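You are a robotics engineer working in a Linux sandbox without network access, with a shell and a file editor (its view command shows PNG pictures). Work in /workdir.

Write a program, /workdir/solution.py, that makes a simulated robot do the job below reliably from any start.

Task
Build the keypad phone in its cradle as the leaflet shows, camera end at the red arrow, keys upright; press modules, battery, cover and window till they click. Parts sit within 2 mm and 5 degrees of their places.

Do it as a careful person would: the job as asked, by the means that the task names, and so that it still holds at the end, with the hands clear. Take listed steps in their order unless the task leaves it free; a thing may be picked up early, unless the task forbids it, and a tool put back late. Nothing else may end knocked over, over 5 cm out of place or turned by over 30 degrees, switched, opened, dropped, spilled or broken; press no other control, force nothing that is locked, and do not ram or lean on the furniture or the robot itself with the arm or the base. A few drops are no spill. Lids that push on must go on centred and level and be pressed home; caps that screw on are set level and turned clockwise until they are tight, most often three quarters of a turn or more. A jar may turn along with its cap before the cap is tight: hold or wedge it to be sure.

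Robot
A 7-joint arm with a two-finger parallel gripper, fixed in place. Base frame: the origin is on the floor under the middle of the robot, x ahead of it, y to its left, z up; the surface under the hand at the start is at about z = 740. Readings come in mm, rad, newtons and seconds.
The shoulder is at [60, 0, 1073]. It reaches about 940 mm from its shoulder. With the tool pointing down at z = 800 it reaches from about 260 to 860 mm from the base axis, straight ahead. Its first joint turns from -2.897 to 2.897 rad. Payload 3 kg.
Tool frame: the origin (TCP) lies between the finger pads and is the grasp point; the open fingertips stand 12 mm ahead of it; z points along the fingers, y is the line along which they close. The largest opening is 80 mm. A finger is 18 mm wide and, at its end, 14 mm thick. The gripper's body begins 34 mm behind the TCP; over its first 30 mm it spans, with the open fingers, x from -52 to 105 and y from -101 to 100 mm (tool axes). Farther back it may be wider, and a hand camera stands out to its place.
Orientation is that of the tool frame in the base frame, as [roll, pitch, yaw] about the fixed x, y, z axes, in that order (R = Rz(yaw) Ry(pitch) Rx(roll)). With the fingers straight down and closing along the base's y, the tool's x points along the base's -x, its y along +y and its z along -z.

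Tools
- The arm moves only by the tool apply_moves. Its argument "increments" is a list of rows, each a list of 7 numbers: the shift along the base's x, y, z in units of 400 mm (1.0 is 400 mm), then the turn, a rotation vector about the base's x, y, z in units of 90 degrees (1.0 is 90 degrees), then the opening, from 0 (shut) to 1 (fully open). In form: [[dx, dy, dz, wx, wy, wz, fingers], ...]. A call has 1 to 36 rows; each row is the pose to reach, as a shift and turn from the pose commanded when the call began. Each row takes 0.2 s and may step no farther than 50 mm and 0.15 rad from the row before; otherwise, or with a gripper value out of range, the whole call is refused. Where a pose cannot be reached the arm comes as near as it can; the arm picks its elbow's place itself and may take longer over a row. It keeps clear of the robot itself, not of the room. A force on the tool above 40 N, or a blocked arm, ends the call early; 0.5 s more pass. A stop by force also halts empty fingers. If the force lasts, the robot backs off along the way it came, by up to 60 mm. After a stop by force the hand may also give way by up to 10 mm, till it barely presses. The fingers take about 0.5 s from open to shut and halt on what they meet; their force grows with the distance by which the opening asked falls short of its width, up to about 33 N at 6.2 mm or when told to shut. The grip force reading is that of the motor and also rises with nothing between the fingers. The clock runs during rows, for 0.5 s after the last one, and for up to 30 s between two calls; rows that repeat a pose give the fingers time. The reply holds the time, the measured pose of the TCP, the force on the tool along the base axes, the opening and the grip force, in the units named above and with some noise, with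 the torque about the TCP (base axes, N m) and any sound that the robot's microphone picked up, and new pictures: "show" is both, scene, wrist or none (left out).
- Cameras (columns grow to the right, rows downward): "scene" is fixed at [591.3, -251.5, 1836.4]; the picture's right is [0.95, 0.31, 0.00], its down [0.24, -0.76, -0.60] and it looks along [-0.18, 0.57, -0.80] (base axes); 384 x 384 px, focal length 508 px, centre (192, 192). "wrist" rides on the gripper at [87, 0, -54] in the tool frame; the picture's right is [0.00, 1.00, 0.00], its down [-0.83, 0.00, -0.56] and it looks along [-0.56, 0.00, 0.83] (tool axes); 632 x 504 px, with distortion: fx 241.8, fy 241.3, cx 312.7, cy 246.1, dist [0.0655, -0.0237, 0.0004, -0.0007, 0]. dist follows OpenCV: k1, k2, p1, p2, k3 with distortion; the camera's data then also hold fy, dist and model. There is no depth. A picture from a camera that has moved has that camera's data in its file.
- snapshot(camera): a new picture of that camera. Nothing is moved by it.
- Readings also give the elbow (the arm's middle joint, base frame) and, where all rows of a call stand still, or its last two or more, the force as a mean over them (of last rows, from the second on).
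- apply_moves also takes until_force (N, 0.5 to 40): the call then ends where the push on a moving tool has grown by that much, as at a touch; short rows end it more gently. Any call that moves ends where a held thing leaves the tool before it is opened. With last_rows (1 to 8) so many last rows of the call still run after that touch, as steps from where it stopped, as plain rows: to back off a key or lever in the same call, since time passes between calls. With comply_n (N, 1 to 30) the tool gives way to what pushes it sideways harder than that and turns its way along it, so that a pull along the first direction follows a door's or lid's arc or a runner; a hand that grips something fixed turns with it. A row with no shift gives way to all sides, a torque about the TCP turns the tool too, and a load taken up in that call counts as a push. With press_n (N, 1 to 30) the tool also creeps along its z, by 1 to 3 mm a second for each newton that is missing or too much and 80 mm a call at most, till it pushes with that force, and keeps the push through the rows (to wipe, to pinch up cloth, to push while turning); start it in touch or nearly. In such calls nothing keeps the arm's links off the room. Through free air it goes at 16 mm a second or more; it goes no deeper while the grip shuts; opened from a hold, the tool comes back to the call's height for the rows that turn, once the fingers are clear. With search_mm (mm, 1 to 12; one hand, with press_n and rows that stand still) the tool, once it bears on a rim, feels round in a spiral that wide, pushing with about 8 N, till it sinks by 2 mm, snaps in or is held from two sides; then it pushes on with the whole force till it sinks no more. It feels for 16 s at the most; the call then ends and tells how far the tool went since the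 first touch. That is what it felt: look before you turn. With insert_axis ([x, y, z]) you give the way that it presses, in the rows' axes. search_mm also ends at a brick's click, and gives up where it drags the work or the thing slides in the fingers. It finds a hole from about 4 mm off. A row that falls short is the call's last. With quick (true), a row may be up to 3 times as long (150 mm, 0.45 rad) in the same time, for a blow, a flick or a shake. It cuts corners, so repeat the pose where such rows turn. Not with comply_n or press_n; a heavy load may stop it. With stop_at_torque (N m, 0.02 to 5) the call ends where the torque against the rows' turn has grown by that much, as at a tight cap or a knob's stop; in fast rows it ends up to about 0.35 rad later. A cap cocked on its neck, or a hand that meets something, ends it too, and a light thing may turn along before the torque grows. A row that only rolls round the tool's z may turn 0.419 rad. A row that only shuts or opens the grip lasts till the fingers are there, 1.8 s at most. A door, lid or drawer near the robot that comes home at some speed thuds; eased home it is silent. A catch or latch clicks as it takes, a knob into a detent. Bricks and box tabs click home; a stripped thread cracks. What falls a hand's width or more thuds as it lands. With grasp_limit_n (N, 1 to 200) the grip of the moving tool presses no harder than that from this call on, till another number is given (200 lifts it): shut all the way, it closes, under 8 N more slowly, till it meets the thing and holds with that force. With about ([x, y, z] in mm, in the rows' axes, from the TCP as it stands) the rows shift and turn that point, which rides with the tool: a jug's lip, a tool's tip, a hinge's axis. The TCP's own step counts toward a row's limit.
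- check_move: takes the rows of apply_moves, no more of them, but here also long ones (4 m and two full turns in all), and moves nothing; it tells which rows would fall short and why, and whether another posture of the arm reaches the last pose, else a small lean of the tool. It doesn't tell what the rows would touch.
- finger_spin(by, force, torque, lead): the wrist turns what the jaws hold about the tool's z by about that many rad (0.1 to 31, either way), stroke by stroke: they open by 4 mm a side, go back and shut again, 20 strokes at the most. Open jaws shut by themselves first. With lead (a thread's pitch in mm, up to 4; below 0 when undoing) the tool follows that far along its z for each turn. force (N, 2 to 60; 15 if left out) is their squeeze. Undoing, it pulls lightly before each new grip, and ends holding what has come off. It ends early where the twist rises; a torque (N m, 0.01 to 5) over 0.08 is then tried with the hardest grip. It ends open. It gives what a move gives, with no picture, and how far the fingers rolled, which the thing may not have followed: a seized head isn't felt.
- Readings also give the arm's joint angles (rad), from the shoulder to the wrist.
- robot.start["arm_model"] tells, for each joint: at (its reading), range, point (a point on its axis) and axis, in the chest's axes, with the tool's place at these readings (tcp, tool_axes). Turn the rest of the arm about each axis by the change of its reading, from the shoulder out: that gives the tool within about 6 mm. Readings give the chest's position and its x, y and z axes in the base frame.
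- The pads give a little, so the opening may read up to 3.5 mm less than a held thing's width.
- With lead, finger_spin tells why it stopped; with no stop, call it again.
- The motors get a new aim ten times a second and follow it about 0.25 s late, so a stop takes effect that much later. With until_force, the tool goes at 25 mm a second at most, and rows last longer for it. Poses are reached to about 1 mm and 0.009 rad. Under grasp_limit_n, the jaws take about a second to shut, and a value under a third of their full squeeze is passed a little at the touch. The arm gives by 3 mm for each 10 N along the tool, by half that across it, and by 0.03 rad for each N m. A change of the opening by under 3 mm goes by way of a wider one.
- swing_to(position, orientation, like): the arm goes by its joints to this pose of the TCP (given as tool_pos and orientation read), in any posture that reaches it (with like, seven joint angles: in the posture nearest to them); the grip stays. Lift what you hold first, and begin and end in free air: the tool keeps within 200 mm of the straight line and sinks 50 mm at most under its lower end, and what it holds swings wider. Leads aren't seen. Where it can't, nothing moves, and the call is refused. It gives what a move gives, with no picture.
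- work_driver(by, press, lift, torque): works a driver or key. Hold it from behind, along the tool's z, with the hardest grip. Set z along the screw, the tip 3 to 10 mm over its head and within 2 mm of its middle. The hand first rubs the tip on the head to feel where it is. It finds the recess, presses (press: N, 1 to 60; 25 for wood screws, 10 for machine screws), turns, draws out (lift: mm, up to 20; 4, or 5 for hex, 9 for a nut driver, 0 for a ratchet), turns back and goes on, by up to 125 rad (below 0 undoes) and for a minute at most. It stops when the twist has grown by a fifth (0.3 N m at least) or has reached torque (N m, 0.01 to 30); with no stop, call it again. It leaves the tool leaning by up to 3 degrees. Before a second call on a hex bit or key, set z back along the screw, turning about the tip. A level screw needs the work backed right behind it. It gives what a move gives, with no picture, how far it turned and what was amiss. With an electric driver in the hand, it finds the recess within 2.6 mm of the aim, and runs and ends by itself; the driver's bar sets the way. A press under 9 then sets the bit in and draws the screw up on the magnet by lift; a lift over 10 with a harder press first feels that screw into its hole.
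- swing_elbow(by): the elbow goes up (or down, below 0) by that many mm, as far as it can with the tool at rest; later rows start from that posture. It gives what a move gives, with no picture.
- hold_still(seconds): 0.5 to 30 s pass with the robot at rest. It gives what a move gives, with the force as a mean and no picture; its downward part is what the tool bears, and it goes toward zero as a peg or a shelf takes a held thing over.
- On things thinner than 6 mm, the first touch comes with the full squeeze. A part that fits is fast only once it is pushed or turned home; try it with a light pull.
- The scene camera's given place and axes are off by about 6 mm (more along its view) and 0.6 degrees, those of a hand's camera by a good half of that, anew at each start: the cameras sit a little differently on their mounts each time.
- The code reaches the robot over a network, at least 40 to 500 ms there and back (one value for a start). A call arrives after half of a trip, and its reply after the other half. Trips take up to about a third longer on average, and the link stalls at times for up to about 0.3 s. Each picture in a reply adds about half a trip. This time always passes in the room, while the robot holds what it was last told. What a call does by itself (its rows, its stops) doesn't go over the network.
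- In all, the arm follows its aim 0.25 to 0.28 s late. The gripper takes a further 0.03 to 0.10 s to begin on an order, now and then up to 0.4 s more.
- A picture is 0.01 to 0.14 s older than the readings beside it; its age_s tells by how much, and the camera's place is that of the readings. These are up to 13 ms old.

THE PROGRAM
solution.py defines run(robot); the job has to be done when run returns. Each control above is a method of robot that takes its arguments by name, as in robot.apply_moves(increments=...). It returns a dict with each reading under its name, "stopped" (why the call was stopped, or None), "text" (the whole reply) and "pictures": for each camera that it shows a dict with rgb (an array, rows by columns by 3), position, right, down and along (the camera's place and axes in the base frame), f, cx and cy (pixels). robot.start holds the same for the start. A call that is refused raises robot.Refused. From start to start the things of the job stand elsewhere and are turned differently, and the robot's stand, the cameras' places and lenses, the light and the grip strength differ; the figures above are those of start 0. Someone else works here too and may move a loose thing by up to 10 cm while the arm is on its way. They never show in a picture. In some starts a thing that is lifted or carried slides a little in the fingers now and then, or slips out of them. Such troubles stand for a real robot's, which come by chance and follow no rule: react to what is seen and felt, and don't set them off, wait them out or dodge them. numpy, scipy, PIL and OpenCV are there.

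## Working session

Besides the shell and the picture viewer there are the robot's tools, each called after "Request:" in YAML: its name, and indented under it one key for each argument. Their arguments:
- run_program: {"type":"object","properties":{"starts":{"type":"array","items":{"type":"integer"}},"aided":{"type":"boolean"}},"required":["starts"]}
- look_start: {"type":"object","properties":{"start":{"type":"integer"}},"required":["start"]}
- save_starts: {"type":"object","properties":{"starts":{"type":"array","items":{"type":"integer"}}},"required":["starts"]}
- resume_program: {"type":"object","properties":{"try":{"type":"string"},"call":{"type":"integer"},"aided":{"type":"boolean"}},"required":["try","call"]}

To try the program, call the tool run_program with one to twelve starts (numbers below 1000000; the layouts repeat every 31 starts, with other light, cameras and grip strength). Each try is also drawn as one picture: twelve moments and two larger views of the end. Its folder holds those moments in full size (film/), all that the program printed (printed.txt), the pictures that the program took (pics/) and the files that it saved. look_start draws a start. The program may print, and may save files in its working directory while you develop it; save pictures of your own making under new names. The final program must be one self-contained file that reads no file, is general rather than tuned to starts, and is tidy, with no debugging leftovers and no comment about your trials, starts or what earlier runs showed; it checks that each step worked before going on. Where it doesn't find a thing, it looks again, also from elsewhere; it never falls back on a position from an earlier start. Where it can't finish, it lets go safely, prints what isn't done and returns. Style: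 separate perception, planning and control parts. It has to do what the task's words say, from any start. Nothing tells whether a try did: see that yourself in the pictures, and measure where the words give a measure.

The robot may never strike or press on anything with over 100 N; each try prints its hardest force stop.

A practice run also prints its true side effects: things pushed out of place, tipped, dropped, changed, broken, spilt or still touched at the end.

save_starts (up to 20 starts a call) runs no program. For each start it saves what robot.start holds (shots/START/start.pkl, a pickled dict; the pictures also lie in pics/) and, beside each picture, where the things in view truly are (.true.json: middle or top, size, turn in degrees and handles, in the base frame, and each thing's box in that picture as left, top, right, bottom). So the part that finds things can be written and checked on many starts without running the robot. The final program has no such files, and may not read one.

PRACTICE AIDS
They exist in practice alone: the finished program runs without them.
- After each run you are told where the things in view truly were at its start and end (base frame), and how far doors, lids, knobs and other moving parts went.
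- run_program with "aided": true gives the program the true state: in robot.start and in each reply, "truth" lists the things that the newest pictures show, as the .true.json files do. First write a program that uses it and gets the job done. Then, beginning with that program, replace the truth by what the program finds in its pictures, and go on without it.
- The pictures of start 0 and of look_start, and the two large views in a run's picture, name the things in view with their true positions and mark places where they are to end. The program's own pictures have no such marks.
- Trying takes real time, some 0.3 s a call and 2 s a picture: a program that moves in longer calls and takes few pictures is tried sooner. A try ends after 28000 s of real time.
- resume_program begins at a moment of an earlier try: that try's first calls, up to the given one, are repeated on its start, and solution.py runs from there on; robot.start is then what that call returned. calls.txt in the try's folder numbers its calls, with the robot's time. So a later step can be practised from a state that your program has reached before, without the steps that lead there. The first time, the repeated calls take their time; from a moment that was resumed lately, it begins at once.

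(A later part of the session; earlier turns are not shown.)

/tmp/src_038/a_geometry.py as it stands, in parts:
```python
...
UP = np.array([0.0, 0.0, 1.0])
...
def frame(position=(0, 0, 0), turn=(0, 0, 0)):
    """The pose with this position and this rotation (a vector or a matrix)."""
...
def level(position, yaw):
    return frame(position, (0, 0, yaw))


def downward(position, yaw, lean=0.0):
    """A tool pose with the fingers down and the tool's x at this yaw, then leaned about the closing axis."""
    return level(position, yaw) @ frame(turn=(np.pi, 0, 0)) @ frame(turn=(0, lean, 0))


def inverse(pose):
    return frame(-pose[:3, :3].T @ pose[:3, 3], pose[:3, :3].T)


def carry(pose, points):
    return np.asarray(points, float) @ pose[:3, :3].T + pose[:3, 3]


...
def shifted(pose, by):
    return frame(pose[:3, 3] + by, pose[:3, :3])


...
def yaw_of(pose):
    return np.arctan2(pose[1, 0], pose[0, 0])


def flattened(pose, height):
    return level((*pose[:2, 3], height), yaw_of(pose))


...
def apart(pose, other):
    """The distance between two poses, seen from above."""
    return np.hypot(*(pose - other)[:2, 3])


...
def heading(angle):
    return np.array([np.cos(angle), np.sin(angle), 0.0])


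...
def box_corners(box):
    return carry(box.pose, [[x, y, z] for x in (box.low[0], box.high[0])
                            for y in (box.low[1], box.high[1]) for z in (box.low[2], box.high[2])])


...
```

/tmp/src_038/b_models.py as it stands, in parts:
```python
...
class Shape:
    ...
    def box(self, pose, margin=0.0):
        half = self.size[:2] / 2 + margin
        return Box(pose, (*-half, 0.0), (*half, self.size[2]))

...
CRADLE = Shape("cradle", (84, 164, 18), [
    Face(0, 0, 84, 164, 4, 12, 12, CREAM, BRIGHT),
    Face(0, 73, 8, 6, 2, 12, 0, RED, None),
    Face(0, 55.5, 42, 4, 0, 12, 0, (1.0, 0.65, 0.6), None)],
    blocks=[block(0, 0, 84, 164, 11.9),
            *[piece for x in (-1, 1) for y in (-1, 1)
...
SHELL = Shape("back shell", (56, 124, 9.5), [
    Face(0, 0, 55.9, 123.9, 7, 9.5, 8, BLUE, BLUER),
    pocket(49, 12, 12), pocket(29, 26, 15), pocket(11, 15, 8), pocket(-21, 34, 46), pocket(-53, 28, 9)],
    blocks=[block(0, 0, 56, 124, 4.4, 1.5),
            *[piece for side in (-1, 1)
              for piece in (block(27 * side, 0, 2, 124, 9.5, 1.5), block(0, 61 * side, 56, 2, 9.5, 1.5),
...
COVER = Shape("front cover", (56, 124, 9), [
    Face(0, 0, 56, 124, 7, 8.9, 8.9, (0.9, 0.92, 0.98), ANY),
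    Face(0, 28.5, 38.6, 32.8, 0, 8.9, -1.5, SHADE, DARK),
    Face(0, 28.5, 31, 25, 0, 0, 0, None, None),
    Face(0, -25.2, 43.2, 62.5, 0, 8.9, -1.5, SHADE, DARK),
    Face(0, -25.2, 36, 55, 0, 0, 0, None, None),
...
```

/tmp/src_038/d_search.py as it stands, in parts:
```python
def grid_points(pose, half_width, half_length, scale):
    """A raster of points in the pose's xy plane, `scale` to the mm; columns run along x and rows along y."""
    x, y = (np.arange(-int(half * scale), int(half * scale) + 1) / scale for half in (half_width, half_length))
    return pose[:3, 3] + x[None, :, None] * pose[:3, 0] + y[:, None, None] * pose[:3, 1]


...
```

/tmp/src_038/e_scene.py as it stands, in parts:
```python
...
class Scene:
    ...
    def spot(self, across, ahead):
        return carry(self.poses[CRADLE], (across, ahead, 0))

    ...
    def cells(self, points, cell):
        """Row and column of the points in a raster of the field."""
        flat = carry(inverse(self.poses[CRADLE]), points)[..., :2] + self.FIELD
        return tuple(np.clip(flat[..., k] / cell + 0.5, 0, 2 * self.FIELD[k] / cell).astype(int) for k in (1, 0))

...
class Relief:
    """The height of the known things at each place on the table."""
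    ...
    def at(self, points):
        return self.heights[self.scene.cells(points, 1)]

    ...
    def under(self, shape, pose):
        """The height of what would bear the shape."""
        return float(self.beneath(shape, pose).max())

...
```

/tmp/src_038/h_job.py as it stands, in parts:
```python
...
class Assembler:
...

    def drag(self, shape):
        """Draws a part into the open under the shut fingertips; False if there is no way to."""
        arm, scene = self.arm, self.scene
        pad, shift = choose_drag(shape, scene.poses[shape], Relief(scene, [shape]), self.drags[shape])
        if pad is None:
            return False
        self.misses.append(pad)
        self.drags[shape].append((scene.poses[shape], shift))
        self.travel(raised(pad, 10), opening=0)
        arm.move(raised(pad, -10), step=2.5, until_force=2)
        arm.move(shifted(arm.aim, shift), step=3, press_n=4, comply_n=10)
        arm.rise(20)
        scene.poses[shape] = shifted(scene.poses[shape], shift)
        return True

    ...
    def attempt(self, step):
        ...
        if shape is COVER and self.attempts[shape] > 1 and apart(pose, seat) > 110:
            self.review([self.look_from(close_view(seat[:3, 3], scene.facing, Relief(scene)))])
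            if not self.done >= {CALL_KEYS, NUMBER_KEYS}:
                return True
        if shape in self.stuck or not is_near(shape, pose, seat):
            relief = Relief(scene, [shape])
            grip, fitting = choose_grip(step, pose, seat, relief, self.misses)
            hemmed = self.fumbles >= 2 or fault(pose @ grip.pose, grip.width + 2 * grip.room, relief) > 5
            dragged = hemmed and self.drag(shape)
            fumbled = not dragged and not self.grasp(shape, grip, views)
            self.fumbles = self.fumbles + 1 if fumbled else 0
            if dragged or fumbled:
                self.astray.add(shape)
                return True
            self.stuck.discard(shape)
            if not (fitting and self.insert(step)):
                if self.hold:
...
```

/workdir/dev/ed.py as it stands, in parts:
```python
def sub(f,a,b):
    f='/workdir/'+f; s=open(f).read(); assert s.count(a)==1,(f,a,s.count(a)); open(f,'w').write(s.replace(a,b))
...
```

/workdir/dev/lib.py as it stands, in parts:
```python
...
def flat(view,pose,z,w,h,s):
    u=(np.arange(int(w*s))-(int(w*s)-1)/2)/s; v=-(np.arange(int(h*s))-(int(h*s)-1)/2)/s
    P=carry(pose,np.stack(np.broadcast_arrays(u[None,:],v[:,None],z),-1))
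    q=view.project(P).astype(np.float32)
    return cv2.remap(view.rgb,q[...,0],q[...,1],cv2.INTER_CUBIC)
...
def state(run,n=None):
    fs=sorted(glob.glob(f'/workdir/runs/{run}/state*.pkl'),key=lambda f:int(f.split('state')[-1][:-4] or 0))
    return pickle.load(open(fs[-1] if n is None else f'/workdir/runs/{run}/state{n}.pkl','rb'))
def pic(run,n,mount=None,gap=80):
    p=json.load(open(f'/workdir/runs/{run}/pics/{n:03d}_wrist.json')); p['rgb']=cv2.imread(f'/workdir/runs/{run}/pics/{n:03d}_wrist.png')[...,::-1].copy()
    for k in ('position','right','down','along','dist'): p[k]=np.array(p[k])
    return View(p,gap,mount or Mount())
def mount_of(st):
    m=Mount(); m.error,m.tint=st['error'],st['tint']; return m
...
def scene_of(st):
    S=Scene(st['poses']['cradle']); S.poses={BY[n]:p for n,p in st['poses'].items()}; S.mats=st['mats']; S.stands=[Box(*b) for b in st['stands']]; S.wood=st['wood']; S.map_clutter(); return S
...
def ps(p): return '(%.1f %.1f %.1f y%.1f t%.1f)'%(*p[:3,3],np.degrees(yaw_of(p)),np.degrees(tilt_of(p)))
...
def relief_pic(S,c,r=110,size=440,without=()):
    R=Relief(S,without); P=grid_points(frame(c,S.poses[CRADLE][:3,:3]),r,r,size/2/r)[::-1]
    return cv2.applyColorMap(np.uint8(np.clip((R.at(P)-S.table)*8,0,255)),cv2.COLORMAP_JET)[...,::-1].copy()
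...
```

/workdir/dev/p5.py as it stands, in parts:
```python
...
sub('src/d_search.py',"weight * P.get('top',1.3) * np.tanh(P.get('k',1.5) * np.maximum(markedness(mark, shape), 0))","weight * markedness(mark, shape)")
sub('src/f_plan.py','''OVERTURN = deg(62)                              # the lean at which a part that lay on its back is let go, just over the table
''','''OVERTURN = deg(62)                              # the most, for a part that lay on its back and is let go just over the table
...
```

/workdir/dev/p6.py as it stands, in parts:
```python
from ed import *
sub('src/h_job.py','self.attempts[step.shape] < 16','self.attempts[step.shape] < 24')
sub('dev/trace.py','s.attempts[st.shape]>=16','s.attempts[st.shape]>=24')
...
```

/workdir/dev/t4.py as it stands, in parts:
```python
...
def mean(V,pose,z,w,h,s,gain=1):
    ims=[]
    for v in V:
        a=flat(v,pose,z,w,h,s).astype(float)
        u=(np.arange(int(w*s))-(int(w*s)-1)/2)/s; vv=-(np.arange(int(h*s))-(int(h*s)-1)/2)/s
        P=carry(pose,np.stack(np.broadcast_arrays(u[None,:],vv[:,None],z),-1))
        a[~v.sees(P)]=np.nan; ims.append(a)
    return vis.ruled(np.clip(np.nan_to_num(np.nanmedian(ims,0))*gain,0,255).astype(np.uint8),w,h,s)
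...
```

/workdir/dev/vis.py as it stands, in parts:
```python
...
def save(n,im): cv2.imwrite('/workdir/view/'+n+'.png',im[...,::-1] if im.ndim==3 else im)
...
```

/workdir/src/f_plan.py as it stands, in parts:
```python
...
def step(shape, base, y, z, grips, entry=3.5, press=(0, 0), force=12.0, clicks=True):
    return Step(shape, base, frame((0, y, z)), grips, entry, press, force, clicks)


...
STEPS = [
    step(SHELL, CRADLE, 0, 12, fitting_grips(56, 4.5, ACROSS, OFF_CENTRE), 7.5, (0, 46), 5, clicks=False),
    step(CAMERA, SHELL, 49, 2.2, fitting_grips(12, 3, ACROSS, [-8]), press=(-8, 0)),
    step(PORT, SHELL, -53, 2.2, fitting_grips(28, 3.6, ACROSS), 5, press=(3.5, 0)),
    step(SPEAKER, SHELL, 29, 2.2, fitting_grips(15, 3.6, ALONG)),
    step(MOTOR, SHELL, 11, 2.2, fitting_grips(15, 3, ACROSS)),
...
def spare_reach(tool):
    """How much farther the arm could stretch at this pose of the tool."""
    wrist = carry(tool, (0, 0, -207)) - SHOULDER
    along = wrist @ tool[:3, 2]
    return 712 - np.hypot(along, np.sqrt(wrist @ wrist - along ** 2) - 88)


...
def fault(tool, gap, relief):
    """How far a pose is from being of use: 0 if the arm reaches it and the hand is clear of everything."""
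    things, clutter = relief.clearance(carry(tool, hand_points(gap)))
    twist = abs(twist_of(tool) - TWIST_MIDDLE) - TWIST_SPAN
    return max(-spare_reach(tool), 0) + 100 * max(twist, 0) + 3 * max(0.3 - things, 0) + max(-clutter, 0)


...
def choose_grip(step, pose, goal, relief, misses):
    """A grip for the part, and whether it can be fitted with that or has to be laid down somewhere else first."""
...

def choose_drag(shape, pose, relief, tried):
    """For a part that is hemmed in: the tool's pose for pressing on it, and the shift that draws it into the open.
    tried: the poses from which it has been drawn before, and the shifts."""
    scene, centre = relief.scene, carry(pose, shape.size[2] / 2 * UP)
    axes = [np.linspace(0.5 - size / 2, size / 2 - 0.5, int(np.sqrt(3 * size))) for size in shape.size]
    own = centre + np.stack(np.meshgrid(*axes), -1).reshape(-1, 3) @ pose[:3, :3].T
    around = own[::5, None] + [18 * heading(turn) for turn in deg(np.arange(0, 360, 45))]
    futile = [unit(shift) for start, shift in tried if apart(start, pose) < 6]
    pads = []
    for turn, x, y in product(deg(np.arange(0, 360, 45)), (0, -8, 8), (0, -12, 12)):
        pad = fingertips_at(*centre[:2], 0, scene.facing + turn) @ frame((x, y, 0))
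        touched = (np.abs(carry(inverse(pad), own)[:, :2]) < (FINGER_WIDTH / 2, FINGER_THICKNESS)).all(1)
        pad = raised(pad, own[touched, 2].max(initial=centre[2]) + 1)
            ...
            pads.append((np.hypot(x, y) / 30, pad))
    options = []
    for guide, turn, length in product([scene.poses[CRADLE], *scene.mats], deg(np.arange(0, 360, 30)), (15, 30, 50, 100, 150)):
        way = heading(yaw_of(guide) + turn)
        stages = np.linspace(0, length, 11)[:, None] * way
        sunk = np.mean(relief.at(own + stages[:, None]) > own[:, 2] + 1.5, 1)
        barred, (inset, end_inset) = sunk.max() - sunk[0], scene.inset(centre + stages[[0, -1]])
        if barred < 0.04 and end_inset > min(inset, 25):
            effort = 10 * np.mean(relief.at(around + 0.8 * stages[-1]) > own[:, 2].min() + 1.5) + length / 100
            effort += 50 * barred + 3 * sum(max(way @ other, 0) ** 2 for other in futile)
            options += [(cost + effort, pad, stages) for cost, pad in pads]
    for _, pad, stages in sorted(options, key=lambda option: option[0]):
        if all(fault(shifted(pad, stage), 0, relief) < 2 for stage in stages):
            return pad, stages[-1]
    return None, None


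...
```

```bash
cd /workdir/dev && export OMP_NUM_THREADS=1 OPENBLAS_NUM_THREADS=1 && grep -E "earpiece|track_down|identify" ../runs/039_start83/log.txt | cut -c1-200; ls ../runs/039_start82/*.pkl; cat > v4.py <<'E'
from lib import *
st=state('039_start82',12); S=scene_of(st)
print(ps(inverse(S.poses[CRADLE])@S.poses[SHELL]))
a=relief_pic(S,S.spot(-60,40),250,600)
P=grid_points(frame(S.spot(-60,40),S.poses[CRADLE][:3,:3]),250,250,1.2)[::-1]
c=S.clutter[S.cells(P,S.CELL)][:a.shape[0],:a.shape[1]]
a[c>0]=np.uint8(np.stack([np.clip(80+c,0,255)]*3,-1))[c>0]
v=pic('039_start82',2,mount_of(st)); b=flat(v,frame(S.spot(-60,40)*[1,1,0],S.poses[CRADLE][:3,:3]),740,500,500,1.2)
save('a',np.hstack([a[:600,:600],b[:600,:600]]))
print([(y,S.clutter[S.cells(S.spot(-146,y),S.CELL)]) for y in range(140,260,10)])
E
python v4.py
```

```text
12/8 identify keypad 0.95  camera 0.93   board 0.92  peaker 0.90  g port 0.88   shell 0.87  window 0.85  attery 0.84  keypad 0.83  isplay 0.83   cover 0.80   motor 0.75  rpiece 0.63 
245/63 recognise earpiece (165.5 592.5 753.6 y-41.1 t0.0) -> None T[584.0, 302.0] y-56.0 t0 z[754.0, 759.0]
250/68 examine earpiece (203.0 683.7 748.7 y45.0 t0.0) 4v -> (205.0 686.9 739.8 y48.6 t18.8) m0.42 r0.42 T[584.0, 302.0] y-56.0 t0 z[754.0, 759.0]
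254/72 examine earpiece (181.8 661.2 748.7 y45.0 t0.0) 4v -> (177.3 659.4 747.4 y49.1 t10.8) m0.28 r0.28 T[584.0, 302.0] y-56.0 t0 z[754.0, 759.0]
258/76 examine earpiece (200.5 501.2 748.7 y135.0 t0.0) 4v -> (202.3 498.5 736.3 y137.3 t34.6) m0.37 r0.37 T[584.0, 302.0] y-56.0 t0 z[754.0, 759.0]
263/81 examine earpiece (124.3 600.0 748.7 y45.0 t0.0) 4v -> (119.6 594.9 738.6 y48.7 t6.3) m0.41 r0.41 T[584.0, 302.0] y-56.0 t0 z[754.0, 759.0]
267/85 examine earpiece (194.3 506.2 748.7 y135.0 t0.0) 4v -> (190.7 503.5 743.5 y138.0 t32.1) m0.37 r0.37 T[584.0, 302.0] y-56.0 t0 z[754.0, 759.0]
273/90 examine earpiece (214.1 546.4 748.7 y135.0 t0.0) 4v -> (213.0 546.8 747.7 y136.9 t3.3) m0.49 r0.49 T[584.0, 302.0] y-56.0 t0 z[754.0, 759.0]
277/94 examine earpiece (207.9 687.6 748.7 y45.0 t0.0) 4v -> (206.9 690.2 740.1 y47.6 t7.4) m0.42 r0.42 T[584.0, 302.0] y-56.0 t0 z[754.0, 759.0]
283/99 examine earpiece (584.3 300.8 748.7 y112.5 t0.0) 4v -> (584.0 301.5 754.1 y124.5 t3.3) m0.93 r0.93 T[584.0, 302.0] y-56.0 t0 z[754.0, 759.0]
283/99 track_down (584.0 301.5 753.7 y-55.5 t0.0)
304/104 attempt earpiece True t=713 cpu=41
409/134 identify none
414/139 track_down (476.0 539.0 769.8 y-45.4 t0.0)
../runs/039_start82/state12.pkl
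../runs/039_start82/state24.pkl
../runs/039_start82/state33.pkl
../runs/039_start82/state42.pkl
(-146.1 115.0 4.8 y90.2 t0.2)
[(140, np.float32(0.0)), (150, np.float32(0.0)), (160, np.float32(7.0)), (170, np.float32(21.0)), (180, np.float32(35.0)), (190, np.float32(49.0)), (200, np.float32(63.0)), (210, np.float32(77.0)), (220, np.float32(91.0)), (230, np.float32(105.0)), (240, np.float32(119.0)), (250, np.float32(133.0))]
```

View /workdir/view/a.png

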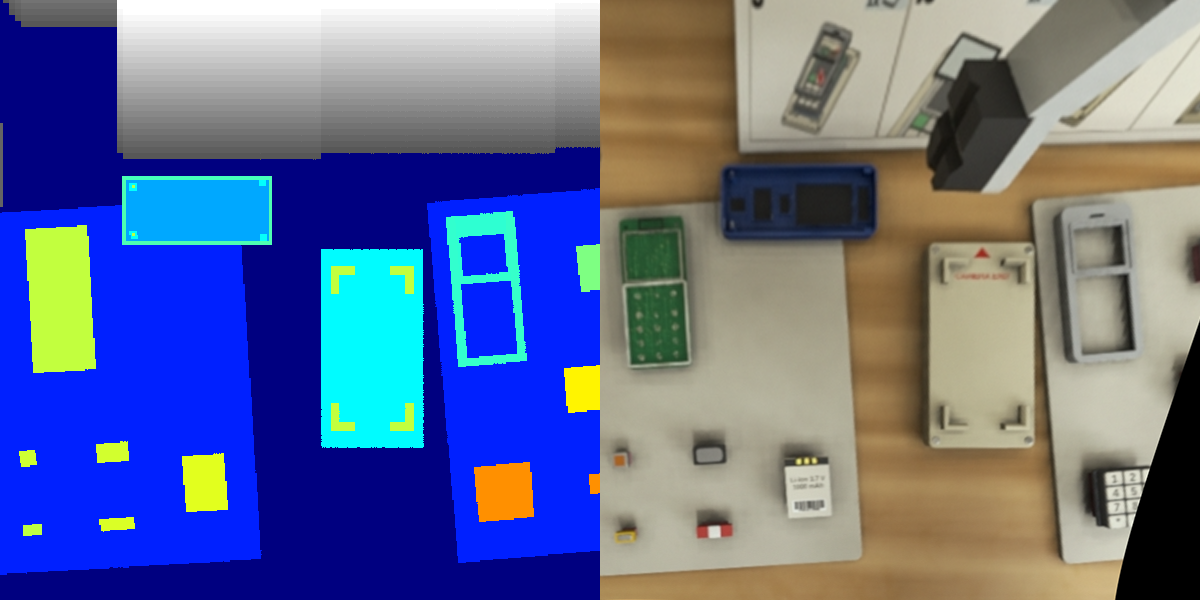

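```bash
cd /workdir/dev && export OMP_NUM_THREADS=1 OPENBLAS_NUM_THREADS=1 && python - <<'E'
from ed import *
sub('src/f_plan.py','''def choose_drag(shape, pose, relief, tried):
    """For a part that is hemmed in: the tool's pose for pressing on it, and the shift that draws it into the open.
    tried: the poses from which it has been drawn before, and the shifts."""
    scene, centre = relief.scene, carry(pose, shape.size[2] / 2 * UP)
''','''def awkwardness(step, pose, relief):
    """How badly the part could be gripped if it came to lie flat at this place; 0 if well."""
    lying = flattened(pose, min(relief.under(step.shape, pose), box_corners(step.shape.box(pose))[:, 2].min()))
    return np.log1p(min(fault(lying @ grip.pose, grip.width + 6, relief) for grip in step.grips if grip.room == 3))


def choose_drag(step, pose, relief, tried):
    """For a part that is hemmed in: the tool's pose for pressing on it, and the shift that draws it into the open.
    The part may follow only half of the way.  tried: the poses from which it has been drawn before, and the shifts."""
    scene, shape = relief.scene, step.shape
    centre = carry(pose, shape.size[2] / 2 * UP)
''')
sub('src/f_plan.py','''            effort = 10 * np.mean(relief.at(around + 0.8 * stages[-1]) > own[:, 2].min() + 1.5) + length / 100
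            effort += 50 * barred + 3 * sum(max(way @ other, 0) ** 2 for other in futile)
''','''            ends = [shifted(pose, stages[k]) for k in (5, -1)]
            effort = 5 * np.mean(relief.at(around + 0.8 * stages[-1]) > own[:, 2].min() + 1.5) + length / 100
            effort += sum(awkwardness(step, end, relief) for end in ends)
            effort += sum(apart(ends[0], start) < 20 for start in (pose, *(start for start, _ in tried)))
            effort += 50 * barred + 3 * sum(max(way @ other, 0) ** 2 for other in futile)
''')
sub('src/h_job.py','''    def drag(self, shape):
        """Draws a part into the open under the shut fingertips; False if there is no way to."""
        arm, scene = self.arm, self.scene
        pad, shift = choose_drag(shape,''','''    def drag(self, step):
        """Draws a part into the open under the shut fingertips; False if there is no way to."""
        arm, scene, shape = self.arm, self.scene, step.shape
        pad, shift = choose_drag(step,''')
sub('src/h_job.py','self.drag(shape)','self.drag(step)')
E
cat > mc.py <<'E'
from lib import *
import time
seed,secs=int(sys.argv[1]),float(sys.argv[2]); rng=np.random.default_rng(seed)
runs=[os.path.basename(d) for d in sorted(glob.glob('/workdir/runs/0[23]*')) if glob.glob(d+'/state1[0-4].pkl') and not os.path.basename(d)[:3] in('030','031','034','035','036','037')]
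def first(run): return min(int(f.split('state')[-1][:-4]) for f in glob.glob(f'/workdir/runs/{run}/state*.pkl'))
def case(k):
    rng=np.random.default_rng(k)
    while True:
        run=runs[rng.integers(len(runs))]; S=scene_of(state(run,first(run))); i=rng.choice([0,0,0,11,11,6,6,*range(13)]); st=STEPS[i]; sh=st.shape
        if any(s.shape not in S.poses for s in STEPS): continue
        for s in STEPS[:i]: S.poses[s.shape]=S.poses[s.base]@s.seat
        R=Relief(S,[sh]); p0=S.poses[sh]
        for _ in range(20):
            p=level(p0[:3,3]+rng.uniform(40,100)*heading(rng.uniform(0,6.3)),yaw_of(p0)+(rng.uniform(-3.14,3.14) if sh in(SHELL,COVER) else rng.normal(0,.4)))
            h=R.at(grid_points(p,*(sh.size[:2]/2+2),.5)); P=grid_points(p,*(sh.size[:2]/2+4),.2)
            if h.max()>S.table+6 or S.clutter[S.cells(P,S.CELL)].max()>0 or .02<np.mean(h>S.table+1)<.5: continue
            return run,S,st,flattened(p,h.max()),R,rng
def play(k,verbose=False):
    run,S,st,p,R,rng=case(k); sh=st.shape; goal=S.poses[st.base]@st.seat; tried=[]; path=[]
    if awkwardness(st,p,R)<1: return 0,None
    for n in range(9):
        g,fit_=choose_grip(st,p,goal,R,[]); f=fault(p@g.pose,g.width+2*g.room,R); q=inverse(S.poses[CRADLE])@p
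        path.append('(%.0f %.0f y%.0f f%.0f)'%(*q[:2,3],np.degrees(yaw_of(q)),f))
        if f<=5: return n,(k,run,sh.name,path) if n else None
        pad,shift=choose_drag(st,p,R,tried)
        if pad is None: return 99,(k,run,sh.name,path,'no drag',round(spare_reach(downward(p[:3,3],0))))
        tried.append((p,shift)); p=shifted(p,shift*rng.uniform(.45,.8)); p=flattened(p,min(p[2,3],R.under(sh,p)))
    return 9,(k,run,sh.name,path)
if __name__=='__main__':
    t=time.time(); C=Counter(); k=seed
    while time.time()-t<secs:
        n,info=play(k); C[n]+=1; k+=1
        if info: print(n,info,flush=True)
    print(C,len(runs))
E
cat > v5.py <<'E'
from lib import *
import time
st=state('039_start82',12); S=scene_of(st); R=Relief(S,[SHELL]); p=S.poses[SHELL]
t=time.time(); pad,sh=choose_drag(STEPS[0],p,R,[]); print(ps(pad),sh@S.poses[CRADLE][:3,:3],time.time()-t)
E
python v5.py; (timeout 200 python mc.py 0 120 > /tmp/mc0.txt 2>&1 & timeout 200 python mc.py 10000 120 > /tmp/mc1.txt 2>&1; wait); cat /tmp/mc0.txt /tmp/mc1.txt | cut -c1-260
```

```text
(465.7 602.4 766.6 y-134.9 t180.0) [ -0. -50.   0.] 0.18764638900756836
99 (58, '024_start5', 'main board', ['(-313 92 y-5 f75)'], 'no drag', -97)
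99 (106, '025_start8', 'screen window', ['(213 160 y22 f59)'], 'no drag', -22)
99 (290, '021_start30', 'back shell', ['(-365 56 y-80 f87)'], 'no drag', -123)
99 (322, '020_start18', 'main board', ['(-301 91 y-1 f27)'], 'no drag', -51)
99 (393, '026_start67', 'back shell', ['(-116 92 y112 f17)'], 'no drag', -26)
99 (396, '026_start61', 'back shell', ['(-345 67 y-32 f56)'], 'no drag', -121)
99 (416, '026_start60', 'back shell', ['(-367 76 y-60 f53)'], 'no drag', -54)
1 (425, '021_start27', 'back shell', ['(-117 115 y82 f15)', '(-117 78 y82 f0)'])
99 (488, '033_start4', 'back shell', ['(-411 -0 y138 f19)'], 'no drag', -30)
99 (624, '021_start30', 'back shell', ['(-320 87 y-8 f8)'], 'no drag', -129)
99 (706, '032_start1', 'back shell', ['(-159 104 y118 f14)'], 'no drag', -20)
99 (713, '024_start4', 'back shell', ['(-397 19 y136 f24)'], 'no drag', -37)
1 (727, '020_start17', 'back shell', ['(-146 124 y109 f9)', '(-134 105 y109 f0)'])
99 (780, '032_start3', 'back shell', ['(-132 112 y-94 f47)'], 'no drag', -50)
Counter({0: 830, 99: 12, 1: 2}) 74
99 (10024, '024_start1', 'back shell', ['(-156 110 y114 f21)'], 'no drag', -25)
99 (10123, '022_start50', 'main board', ['(-290 53 y-14 f32)'], 'no drag', -52)
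99 (10156, '022_start35', 'back shell', ['(-399 47 y103 f25)'], 'no drag', -60)
99 (10281, '026_start61', 'camera', ['(-276 -9 y8 f7)'], 'no drag', -23)
99 (10303, '024_start4', 'back shell', ['(-390 38 y-37 f19)'], 'no drag', -48)
99 (10413, '022_start35', 'back shell', ['(-394 27 y120 f56)'], 'no drag', -41)
99 (10468, '021_start30', 'back shell', ['(-324 78 y-62 f120)'], 'no drag', -122)
99 (10497, '022_start33', 'main board', ['(-295 50 y-21 f19)'], 'no drag', -101)
99 (10504, '033_start11', 'back shell', ['(-122 84 y-89 f48)'], 'no drag', -68)
99 (10582, '032_start2', 'camera', ['(-331 -15 y-18 f12)'], 'no drag', -70)
99 (10642, '026_start61', 'back shell', ['(-358 29 y132 f80)'], 'no drag', -95)
99 (10643, '024_start5', 'main board', ['(-214 90 y9 f29)'], 'no drag', -55)
99 (10651, '024_start3', 'main board', ['(-292 58 y5 f34)'], 'no drag', -58)
99 (10658, '021_start30', 'back shell', ['(-318 101 y-10 f21)'], 'no drag', -140)
99 (10692, '021_start29', 'back shell', ['(-374 58 y-31 f7)'], 'no drag', -45)
99 (10771, '032_start2', 'back shell', ['(-129 76 y91 f11)'], 'no drag', -46)
99 (10788, '026_start61', 'back shell', ['(-355 60 y-21 f30)'], 'no drag', -120)
99 (10801, '024_start4', 'back shell', ['(-384 53 y123 f78)'], 'no drag', -56)
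1 (10821, '028_start17', 'back shell', ['(-144 125 y92 f11)', '(-122 120 y92 f4)'])
Counter({0: 825, 99: 18, 1: 1}) 74
```

```bash
cd /workdir; ls; wc -l src/*.py; diff -r /tmp/src_038 src | head -200
```

```text
build.sh
dev
pics
runs
shots
solution.py
src
start0
stress.sh
view
   140 src/a_geometry.py
   168 src/b_models.py
   212 src/c_perception.py
   295 src/d_search.py
   264 src/e_scene.py
   339 src/f_plan.py
   136 src/g_arm.py
   448 src/h_job.py
  2002 total
diff -r /tmp/src_038/f_plan.py src/f_plan.py
217c217,223
< def choose_drag(shape, pose, relief, tried):
---
> def awkwardness(step, pose, relief):
>     """How badly the part could be gripped if it came to lie flat at this place; 0 if well."""
>     lying = flattened(pose, min(relief.under(step.shape, pose), box_corners(step.shape.box(pose))[:, 2].min()))
>     return np.log1p(min(fault(lying @ grip.pose, grip.width + 6, relief) for grip in step.grips if grip.room == 3))
> 
> 
> def choose_drag(step, pose, relief, tried):
219,220c225,227
<     tried: the poses from which it has been drawn before, and the shifts."""
<     scene, centre = relief.scene, carry(pose, shape.size[2] / 2 * UP)
---
>     The part may follow only half of the way.  tried: the poses from which it has been drawn before, and the shifts."""
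>     scene, shape = relief.scene, step.shape
>     centre = carry(pose, shape.size[2] / 2 * UP)
239c246,249
<             effort = 10 * np.mean(relief.at(around + 0.8 * stages[-1]) > own[:, 2].min() + 1.5) + length / 100
---
>             ends = [shifted(pose, stages[k]) for k in (5, -1)]
>             effort = 5 * np.mean(relief.at(around + 0.8 * stages[-1]) > own[:, 2].min() + 1.5) + length / 100
>             effort += sum(awkwardness(step, end, relief) for end in ends)
>             effort += sum(apart(ends[0], start) < 20 for start in (pose, *(start for start, _ in tried)))
diff -r /tmp/src_038/h_job.py src/h_job.py
262c262
<     def drag(self, shape):
---
>     def drag(self, step):
264,265c264,265
<         arm, scene = self.arm, self.scene
<         pad, shift = choose_drag(shape, scene.poses[shape], Relief(scene, [shape]), self.drags[shape])
---
>         arm, scene, shape = self.arm, self.scene, step.shape
>         pad, shift = choose_drag(step, scene.poses[shape], Relief(scene, [shape]), self.drags[shape])
404c404
<             dragged = hemmed and self.drag(shape)
---
>             dragged = hemmed and self.drag(step)
```

```bash
cd /workdir; cat src/f_plan.py
```

```text
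# ======================================================================================
# Planning
# ======================================================================================

SHOULDER = np.array([60.0, 0.0, 1073.0])
TWIST_MIDDLE, TWIST_SPAN = deg(45), deg(150)

# pose: of the tool in the part's frame; width: of the part between the pads; room: left at each side
# on the way down; cost: how much worse it is than the best grip.
Grip = namedtuple("Grip", "pose width room cost")

# grips: with which the part can be fitted; entry: the height over its seat from which it is let down;
# press: where the fingertips press it, and how far apart; force: with which, at most; clicks: when home.
Step = namedtuple("Step", "shape base seat grips entry press force clicks")

ACROSS, ALONG = deg(270), deg(180)      # the tool's yaw on a part when the fingers close across or along it

LEANS = deg([-20, -10, 0, 10, 20, 32, 43])      # of the hand about its closing axis; beyond these it meets the table
OVERTURN = deg(62)                              # the most, for a part that lay on its back and is let go just over the table

# Where the fingers can close on a part: x and y, along which of its axes, and on what width.
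Pinch = namedtuple("Pinch", "x y axis width")
COVER_RAILS = [*(Pinch(x, y, 0, 6.4) for x in (-24.8, 24.8) for y in (-40, -25, -10)),
               *(Pinch(x, 28.5, 0, 8.7) for x in (-23.65, 23.65)), Pinch(0, -59.2, 1, 5.55), Pinch(0, 53.45, 1, 17.1)]


def fingertips_at(x, y, height, yaw, lean=0.0):
    """The tool pose that has the lowest edge of the fingertips at this height."""
    return downward((x, y, height + FINGER_WIDTH / 2 * abs(np.sin(lean))), yaw, lean) @ frame((0, 0, -TIP))


def fitting_grips(width, height, yaw, places=(0,)):
    return [Grip(fingertips_at(0, y, height, yaw + flip), width, room, rank / 3 + (3 - room) / 2)
            for rank, y in enumerate(places) for flip in (0, np.pi) for room in (3, 1.5)]


# Over the length of its key frame, the board can be lifted where there is no room for the fingers beside it.
BOARD_FRAME_GRIPS = fitting_grips(68, 1.7, ALONG, [-24.2])


def pinches(shape):
    width, length, height = shape.size
    xs, ys = (np.linspace(-1, 1, 7) * max(0.38 * size, 9) for size in (width, length))
    ys = ys[ys < 3] if shape is BOARD else ys       # beyond its key frame the board is too thin to hold
    return [*(Pinch(0, y, 0, width) for y in ys), *(Pinch(x, 0, 1, length) for x in xs if length < 70),
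            Pinch(0, 0, 2, height), *(COVER_RAILS if shape is COVER else ())]


def step(shape, base, y, z, grips, entry=3.5, press=(0, 0), force=12.0, clicks=True):
    return Step(shape, base, frame((0, y, z)), grips, entry, press, force, clicks)


OFF_CENTRE = (0, -15, 15, -30, 30)
STEPS = [
    step(SHELL, CRADLE, 0, 12, fitting_grips(56, 4.5, ACROSS, OFF_CENTRE), 7.5, (0, 46), 5, clicks=False),
    step(CAMERA, SHELL, 49, 2.2, fitting_grips(12, 3, ACROSS, [-8]), press=(-8, 0)),
    step(PORT, SHELL, -53, 2.2, fitting_grips(28, 3.6, ACROSS), 5, press=(3.5, 0)),
    step(SPEAKER, SHELL, 29, 2.2, fitting_grips(15, 3.6, ALONG)),
    step(MOTOR, SHELL, 11, 2.2, fitting_grips(15, 3, ACROSS)),
    step(BATTERY, SHELL, -21, 2.2, fitting_grips(46, 3.8, ALONG)),
    step(BOARD, SHELL, 0, 7.8, fitting_grips(49.4, 2, ACROSS, (-5, -20, -35)), 7, (7, 0), 5, clicks=False),
    step(EARPIECE, BOARD, 53.5, 1.8, fitting_grips(6, 3, ALONG), press=(-4, 0)),
    step(DISPLAY, BOARD, 28.5, 1.8, fitting_grips(42, 3, ACROSS)),
    step(CALL_KEYS, BOARD, -2.3, 1.8, fitting_grips(42, 4, ACROSS), force=4, clicks=False),
    step(NUMBER_KEYS, BOARD, -33.7, 1.8, fitting_grips(42, 4, ACROSS), force=4, clicks=False),
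    step(COVER, SHELL, 0, 9.3, fitting_grips(56, 4, ACROSS, OFF_CENTRE), 9, (-5, 46), 25),
    step(WINDOW, COVER, 28.5, 8.6, fitting_grips(44, 0.4, ACROSS), press=(0, 16)),
]


def spare_reach(tool):
    """How much farther the arm could stretch at this pose of the tool."""
    wrist = carry(tool, (0, 0, -207)) - SHOULDER
    along = wrist @ tool[:3, 2]
    return 712 - np.hypot(along, np.sqrt(wrist @ wrist - along ** 2) - 88)


def outward(tool):
    return bearing(tool[:3, 3] - SHOULDER)


def within_reach(tool):
    """The pose, drawn in towards the shoulder as far as needed."""
    while spare_reach(tool) < 0:
        tool = shifted(tool, -2 * heading(outward(tool)))
    return tool


def tipped_into_reach(tool, pivot):
    """The pose, tipped about the pivot by the few degrees that the arm may need at the end of its reach."""
    for angle in deg(np.arange(0, 4.6, 0.25)):
        tipped = frame(pivot, -angle * heading(outward(tool) + np.pi / 2)) @ frame(-pivot) @ tool
        if spare_reach(tipped) >= 0:
            break
    return tipped


def twist_of(tool):
    """How far the hand is turned from holding its camera towards the robot."""
    return TWIST_MIDDLE + wrap(yaw_of(tool) - outward(tool) - np.pi - TWIST_MIDDLE)


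@lru_cache(maxsize=100)
def hand_points(gap):
    """The outermost points of the fingers, the palm, the camera and the wrist, in the tool frame."""
    tips = [(x, gap / 2 + y, TIP) for x in np.linspace(-9, 9, 7) for y in np.linspace(0, FINGER_THICKNESS, 8)]
    shanks = [(x, gap / 2 + y, -5) for x in (-11, 0, 11) for y in (20, 25)]
    palm = [(x, y, -34) for x in (-35, 0, 35) for y in np.linspace(50, 101, 6)]
    camera = [(x, y, z) for x, z in ((60, -34), (85, -34), (105, -34), (125, -60)) for y in (0, 25, 50)]
    wrist = [(x, y, z) for x, z in ((-52, -34), (-53, -50), (-55, -80), (-60, -130), (-60, -210)) for y in range(0, 60, 10)]
    half = np.array(tips + shanks + palm + camera + wrist)
    return np.vstack([half, half * (1, -1, 1)])


def backed_off(tool, height):
    """The pose, higher by that much, on the way that keeps the pads beside what is between them."""
    way = UP - tool[2, 1] * tool[:3, 1]
    return shifted(tool, height * way / way[2])


def fault(tool, gap, relief):
    """How far a pose is from being of use: 0 if the arm reaches it and the hand is clear of everything."""
    things, clutter = relief.clearance(carry(tool, hand_points(gap)))
    twist = abs(twist_of(tool) - TWIST_MIDDLE) - TWIST_SPAN
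    return max(-spare_reach(tool), 0) + 100 * max(twist, 0) + 3 * max(0.3 - things, 0) + max(-clutter, 0)


def grip_cost(grip, pose, relief, misses):
    """misses: the poses of the tool at which it has failed to take the part."""
    tool = pose @ grip.pose
    failures = sum(apart(tool, miss) < 5 and abs(tool[:3, 1] @ miss[:3, 1]) > 0.9 for miss in misses)
    return grip.cost + 0.3 * abs(twist_of(tool)) + 10 * fault(tool, grip.width + 2 * grip.room, relief) + 4 * failures


def best_fitting_grip(step, pose, goal, relief, misses=()):
    """(cost, grip) for taking the part from its pose straight to its seat."""
    def cost(grip):
        tool = tipped_into_reach(raised(goal @ grip.pose, 10), goal[:3, 3])
        return grip_cost(grip, pose, relief, misses) + 0.3 * abs(twist_of(tool)) + 10 * fault(tool, grip.width, relief)
    return min(((cost(grip), grip) for grip in step.grips), key=lambda option: option[0])


def tipping_tilt(shape):
    """The tilt under which a part that is raised from its back surely falls on its side, and not back again."""
    return deg(170) - np.arctan2(shape.size[1], shape.size[2])


def setting_down(shape, held, gap):
    """The tool's pose over the place where it lays a held part down, as level as the hand can get that."""
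    righting = np.arctan2(held[0, 2], -held[2, 2])
    lean = np.clip(righting, LEANS[0], np.clip(righting - tipping_tilt(shape), LEANS[-1], OVERTURN))
    if held[2, 2] > -0.4 and abs(held[1, 0]) < 0.7:     # tumbled, and not held by its ends: no lean would right it
        lean = 0
    tool = downward((0, 0, 0), 0, lean)
    corners = box_corners(shape.box(tool @ held))
    ground = min(corners[:, 2].min(), carry(tool, hand_points(gap))[:, 2].min() - 0.3)
    return inverse(level((*corners.mean(0)[:2], ground), yaw_of(tool @ held))) @ tool


def pad_area(shape, grip, pinch):
    """With how much of a pad this pose of the tool covers the part's side, where that is less."""
    y, x, z = np.meshgrid(np.array([-0.5, 0.5]) * pinch.width, np.linspace(-8, 8, 9), np.linspace(-6.75, TIP - 0.25, 38))
    within = np.abs(carry(grip, np.stack([x, y, z], -1)) - shape.size[2] / 2 * UP) < shape.size / 2
    return np.delete(within, pinch.axis, -1).all(-1).sum((0, 2)).min()


def closing_lines(axis):
    """The directions along which to close on a part that slopes along this axis, with how far they are off it."""
    slope = np.arcsin(np.clip(axis[2], -1, 1))
    for skew in {min(limit, abs(slope) * (abs(slope) > 0.05)) for limit in (0, 0.13, 0.26)}:
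        rise = slope - np.sign(slope) * skew
        if abs(rise) < 0.7:
            yield from ((side * (np.cos(rise) * heading(bearing(axis)) + np.sin(rise) * UP), skew) for side in (1, -1))


def moving_grips(shape, pose, relief, caution):
    """All kinds of grips with which the part can be taken as it lies, and be laid down more nearly flat."""
    if shape is BOARD:
        yield from (grip._replace(cost=grip.cost + 4) for grip in BOARD_FRAME_GRIPS)
    for pinch in pinches(shape):
        middle = carry(pose, (pinch.x, pinch.y, shape.size[2] / 2))
        for (closing, skew), lean, depth, room in product(closing_lines(pose[:3, pinch.axis]), LEANS, (0.5, 2, 4, 9), (3, 1.5)):
            out = unit(np.cross(UP, closing))
            upright = frame(middle, np.c_[out, closing, np.cross(out, closing)])
            tool = upright @ frame(turn=(0, lean, 0)) @ frame((0, 0, depth - TIP))
            sunk = max(0.5 - relief.clearance(carry(tool, hand_points(pinch.width + 2 * room)))[0], 0)
            for lift in (sunk, sunk - 1.5):
                grip = inverse(pose) @ backed_off(tool, lift)
                area = pad_area(shape, grip, pinch)
                if area >= 6:
                    left = setting_down(shape, inverse(grip), pinch.width) @ inverse(grip)
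                    tilt = tilt_of(left if pinch.axis == 0 or tilt_of(pose) < 1.2 else pose)
                    cost = 2 * abs(lean) + np.hypot(pinch.x, pinch.y) / 20 + (3 - room) / 2 + caution * max(50 / area - 1, 0)
                    fall = box_corners(shape.box(left))[:, 2].min()
                    cost += 8 * (tilt if tilt < tipping_tilt(shape) + 0.1 else np.pi) - 4 * skew + 2 * np.log1p(fall)
                    yield Grip(grip, pinch.width, room, cost)
                    break


def choose_grip(step, pose, goal, relief, misses):
    """A grip for the part, and whether it can be fitted with that or has to be laid down somewhere else first."""
    cost, grip = best_fitting_grip(step, pose, goal, relief, misses)
    on_cradle = covers(CRADLE, relief.scene.poses[CRADLE], pose[:3, 3])
    if on_cradle or tilt_of(pose) > (0.14 if step.shape in (SHELL, COVER) else 0.02):
        cost = np.inf
    if cost > 6:
        options = [(grip_cost(other, pose, relief, misses) + 3, other)
                   for other in moving_grips(step.shape, pose, relief, 1 + 2 * len(misses))]
        other_cost, other = min(options, key=lambda option: option[0], default=(np.inf, None))
        if other_cost < cost:
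            return other, False
    return grip, cost < np.inf


def awkwardness(step, pose, relief):
    """How badly the part could be gripped if it came to lie flat at this place; 0 if well."""
    lying = flattened(pose, min(relief.under(step.shape, pose), box_corners(step.shape.box(pose))[:, 2].min()))
    return np.log1p(min(fault(lying @ grip.pose, grip.width + 6, relief) for grip in step.grips if grip.room == 3))


def choose_drag(step, pose, relief, tried):
    """For a part that is hemmed in: the tool's pose for pressing on it, and the shift that draws it into the open.
    The part may follow only half of the way.  tried: the poses from which it has been drawn before, and the shifts."""
    scene, shape = relief.scene, step.shape
    centre = carry(pose, shape.size[2] / 2 * UP)
    axes = [np.linspace(0.5 - size / 2, size / 2 - 0.5, int(np.sqrt(3 * size))) for size in shape.size]
    own = centre + np.stack(np.meshgrid(*axes), -1).reshape(-1, 3) @ pose[:3, :3].T
    around = own[::5, None] + [18 * heading(turn) for turn in deg(np.arange(0, 360, 45))]
    futile = [unit(shift) for start, shift in tried if apart(start, pose) < 6]
    pads = []
    for turn, x, y in product(deg(np.arange(0, 360, 45)), (0, -8, 8), (0, -12, 12)):
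        pad = fingertips_at(*centre[:2], 0, scene.facing + turn) @ frame((x, y, 0))
        touched = (np.abs(carry(inverse(pad), own)[:, :2]) < (FINGER_WIDTH / 2, FINGER_THICKNESS)).all(1)
        pad = raised(pad, own[touched, 2].max(initial=centre[2]) + 1)
        if fault(pad, 0, relief) < 2:
            pads.append((np.hypot(x, y) / 30, pad))
    options = []
    for guide, turn, length in product([scene.poses[CRADLE], *scene.mats], deg(np.arange(0, 360, 30)), (15, 30, 50, 100, 150)):
        way = heading(yaw_of(guide) + turn)
        stages = np.linspace(0, length, 11)[:, None] * way
        sunk = np.mean(relief.at(own + stages[:, None]) > own[:, 2] + 1.5, 1)
        barred, (inset, end_inset) = sunk.max() - sunk[0], scene.inset(centre + stages[[0, -1]])
        if barred < 0.04 and end_inset > min(inset, 25):
            ends = [shifted(pose, stages[k]) for k in (5, -1)]
            effort = 5 * np.mean(relief.at(around + 0.8 * stages[-1]) > own[:, 2].min() + 1.5) + length / 100
            effort += sum(awkwardness(step, end, relief) for end in ends)
            effort += sum(apart(ends[0], start) < 20 for start in (pose, *(start for start, _ in tried)))
            effort += 50 * barred + 3 * sum(max(way @ other, 0) ** 2 for other in futile)
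            options += [(cost + effort, pad, stages) for cost, pad in pads]
    for _, pad, stages in sorted(options, key=lambda option: option[0]):
        if all(fault(shifted(pad, stage), 0, relief) < 2 for stage in stages):
            return pad, stages[-1]
    return None, None


def choose_spot(step, held, gap, start, goal, relief, tried):
    """The tool's pose at a free, flat place near by where the held part can be laid down and then gripped for fitting.
    tried: the poses at which it has been laid down before."""
    scene, half, letting_go = relief.scene, step.shape.size[:2] / 2, setting_down(step.shape, held, gap)
    places = grid_points(frame(scene.spot(0, 0)), 420, 420, 1 / 8).reshape(-1, 3)
    places = places[scene.inset(places) > min(half) + 5]
    ways = np.linalg.norm(places - start[:3, 3], axis=1) + np.linalg.norm(places - goal[:3, 3], axis=1)
    ways += sum(150 * covers(step.shape, pose, places, min(half) + 5) for pose in tried)
    room = np.array([24, 24 if step.grips[0].width != step.shape.size[0] and half[1] < 30 else 6])
    options = []
    for turn in deg([0, 180, 90, -90]):
        lying = level((0, 0, 0), yaw_of(goal) + turn)
        bearing_points, free_points = (grid_points(lying, *size, 1 / 5).reshape(-1, 3) for size in (half + 4, half + room))
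        heights = relief.at(places[:, None] + bearing_points).min(1)
        usable = (relief.at(places[:, None] + free_points).max(1) < heights + 0.5) & (heights < scene.table + 8)
        for index in sorted(np.flatnonzero(usable), key=ways.__getitem__)[::3][:60]:
            pose = shifted(lying, (*places[index, :2], heights[index]))
            cost = (ways[index] / 100 + 10 * fault(raised(pose @ letting_go, 0.5), gap + 6, relief)
                    + min(best_fitting_grip(step, pose, goal, relief)[0], 10)
                    + 3 * (step.shape is CAMERA and heights[index] > scene.table + 1))      # its back is as pale as a parts board
            options.append((cost, pose @ letting_go))
    return min(options, key=lambda option: option[0])[1] if options else None


def overlook(point, distance, facing):
    """A tool pose that has the point in the middle of the camera's free field, as steeply as the reach allows."""
    sighted = carry(CAMERA_SEAT, np.array([0, -0.3, 0.955]) * distance)
    for lean in deg(np.arange(18, -1, -3)):
        turn = downward((0, 0, 0), facing + np.pi, lean)
        tool = shifted(turn, point - carry(turn, sighted))
        if spare_reach(tool) > 0:
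            break
    return within_reach(tool)


def close_view(point, facing, relief):
    """A tool pose with the camera close above the point, turned aside or drawn back where it has to be."""
    options = [downward(point + height * UP, facing + np.pi + turn) @ frame((-62, 0, 0))
               for height in (42, 80) for turn in deg([0, 60, -60, 90, -90])]
    tool = min(options, key=lambda tool: fault(tool, 80, relief))
    return clear_of_things(within_reach(raised(tool, max(-spare_reach(tool), 0))), relief)


def side_views(point, relief):
    """Tool poses, over the point, from which the camera looks at it from all the sides that are free."""
    tools = [within_reach(downward(point + 45 * UP, bearing(point - SHOULDER) + np.pi + twist)) for twist in deg([-75, 45, 165])]
    lifted = [clear_of_things(tool, relief) for tool in tools]
    return [clear for tool, clear in zip(tools, lifted) if clear[2, 3] < tool[2, 3] + 40]


def clear_of_things(tool, relief):
    return raised(tool, max(10 - min(relief.clearance(carry(tool, hand_points(80)))), 0))


def sweep(start, goal):
    """Poses along the straight line between two, turning the way round that the wrist allows."""
    spin = twist_of(goal) - twist_of(start) + wrap(outward(goal) - outward(start))
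    tip = turn_of(level((0, 0, 0), -spin) @ goal @ inverse(start))
    shift = goal[:3, 3] - start[:3, 3]
    count = int(max(np.linalg.norm(shift) / 8, abs(spin) / 0.04, np.linalg.norm(tip) / 0.04)) + 1
    return [frame(start[:3, 3] + k * shift, (level((0, 0, 0), k * spin) @ frame(turn=k * tip) @ start)[:3, :3])
            for k in np.linspace(0, 1, count + 1)]


def route(start, goal, points, margin, relief):
    """The poses across from over the start to over the goal, so high that the points that ride with the tool
    pass everything by the margin.  Where that is lower, the hand turns at a place nearer to the robot."""
    height = max(start[2, 3], goal[2, 3])
    start, goal = raised(start, height - start[2, 3]), raised(goal, height - goal[2, 3])
    options = []
    for retreat in (0, 70, 140):
        middle = (start[:3, 3] + goal[:3, 3]) / 2 - retreat * heading(relief.scene.facing)
        stops = [start, frame(middle, start[:3, :3]), frame(middle, goal[:3, :3]), goal] if retreat else [start, goal]
        poses = [pose for here, there in zip(stops, stops[1:]) for pose in sweep(here, there)]
        things, clutter = relief.clearance(np.array([carry(pose, points) for pose in poses]))
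        lift = max(margin - things, -clutter, 0)
        strain = max(-min(map(spare_reach, poses)) - 3, 0) + 100 * any(
            abs(twist_of(pose) - TWIST_MIDDLE) > TWIST_SPAN + 0.1 for pose in poses)
        options.append((lift + retreat / 8 + 5 * strain, [raised(pose, lift) for pose in poses]))
        if options[0][0] < 10:
            break
    return min(options, key=lambda option: option[0])[1]
```

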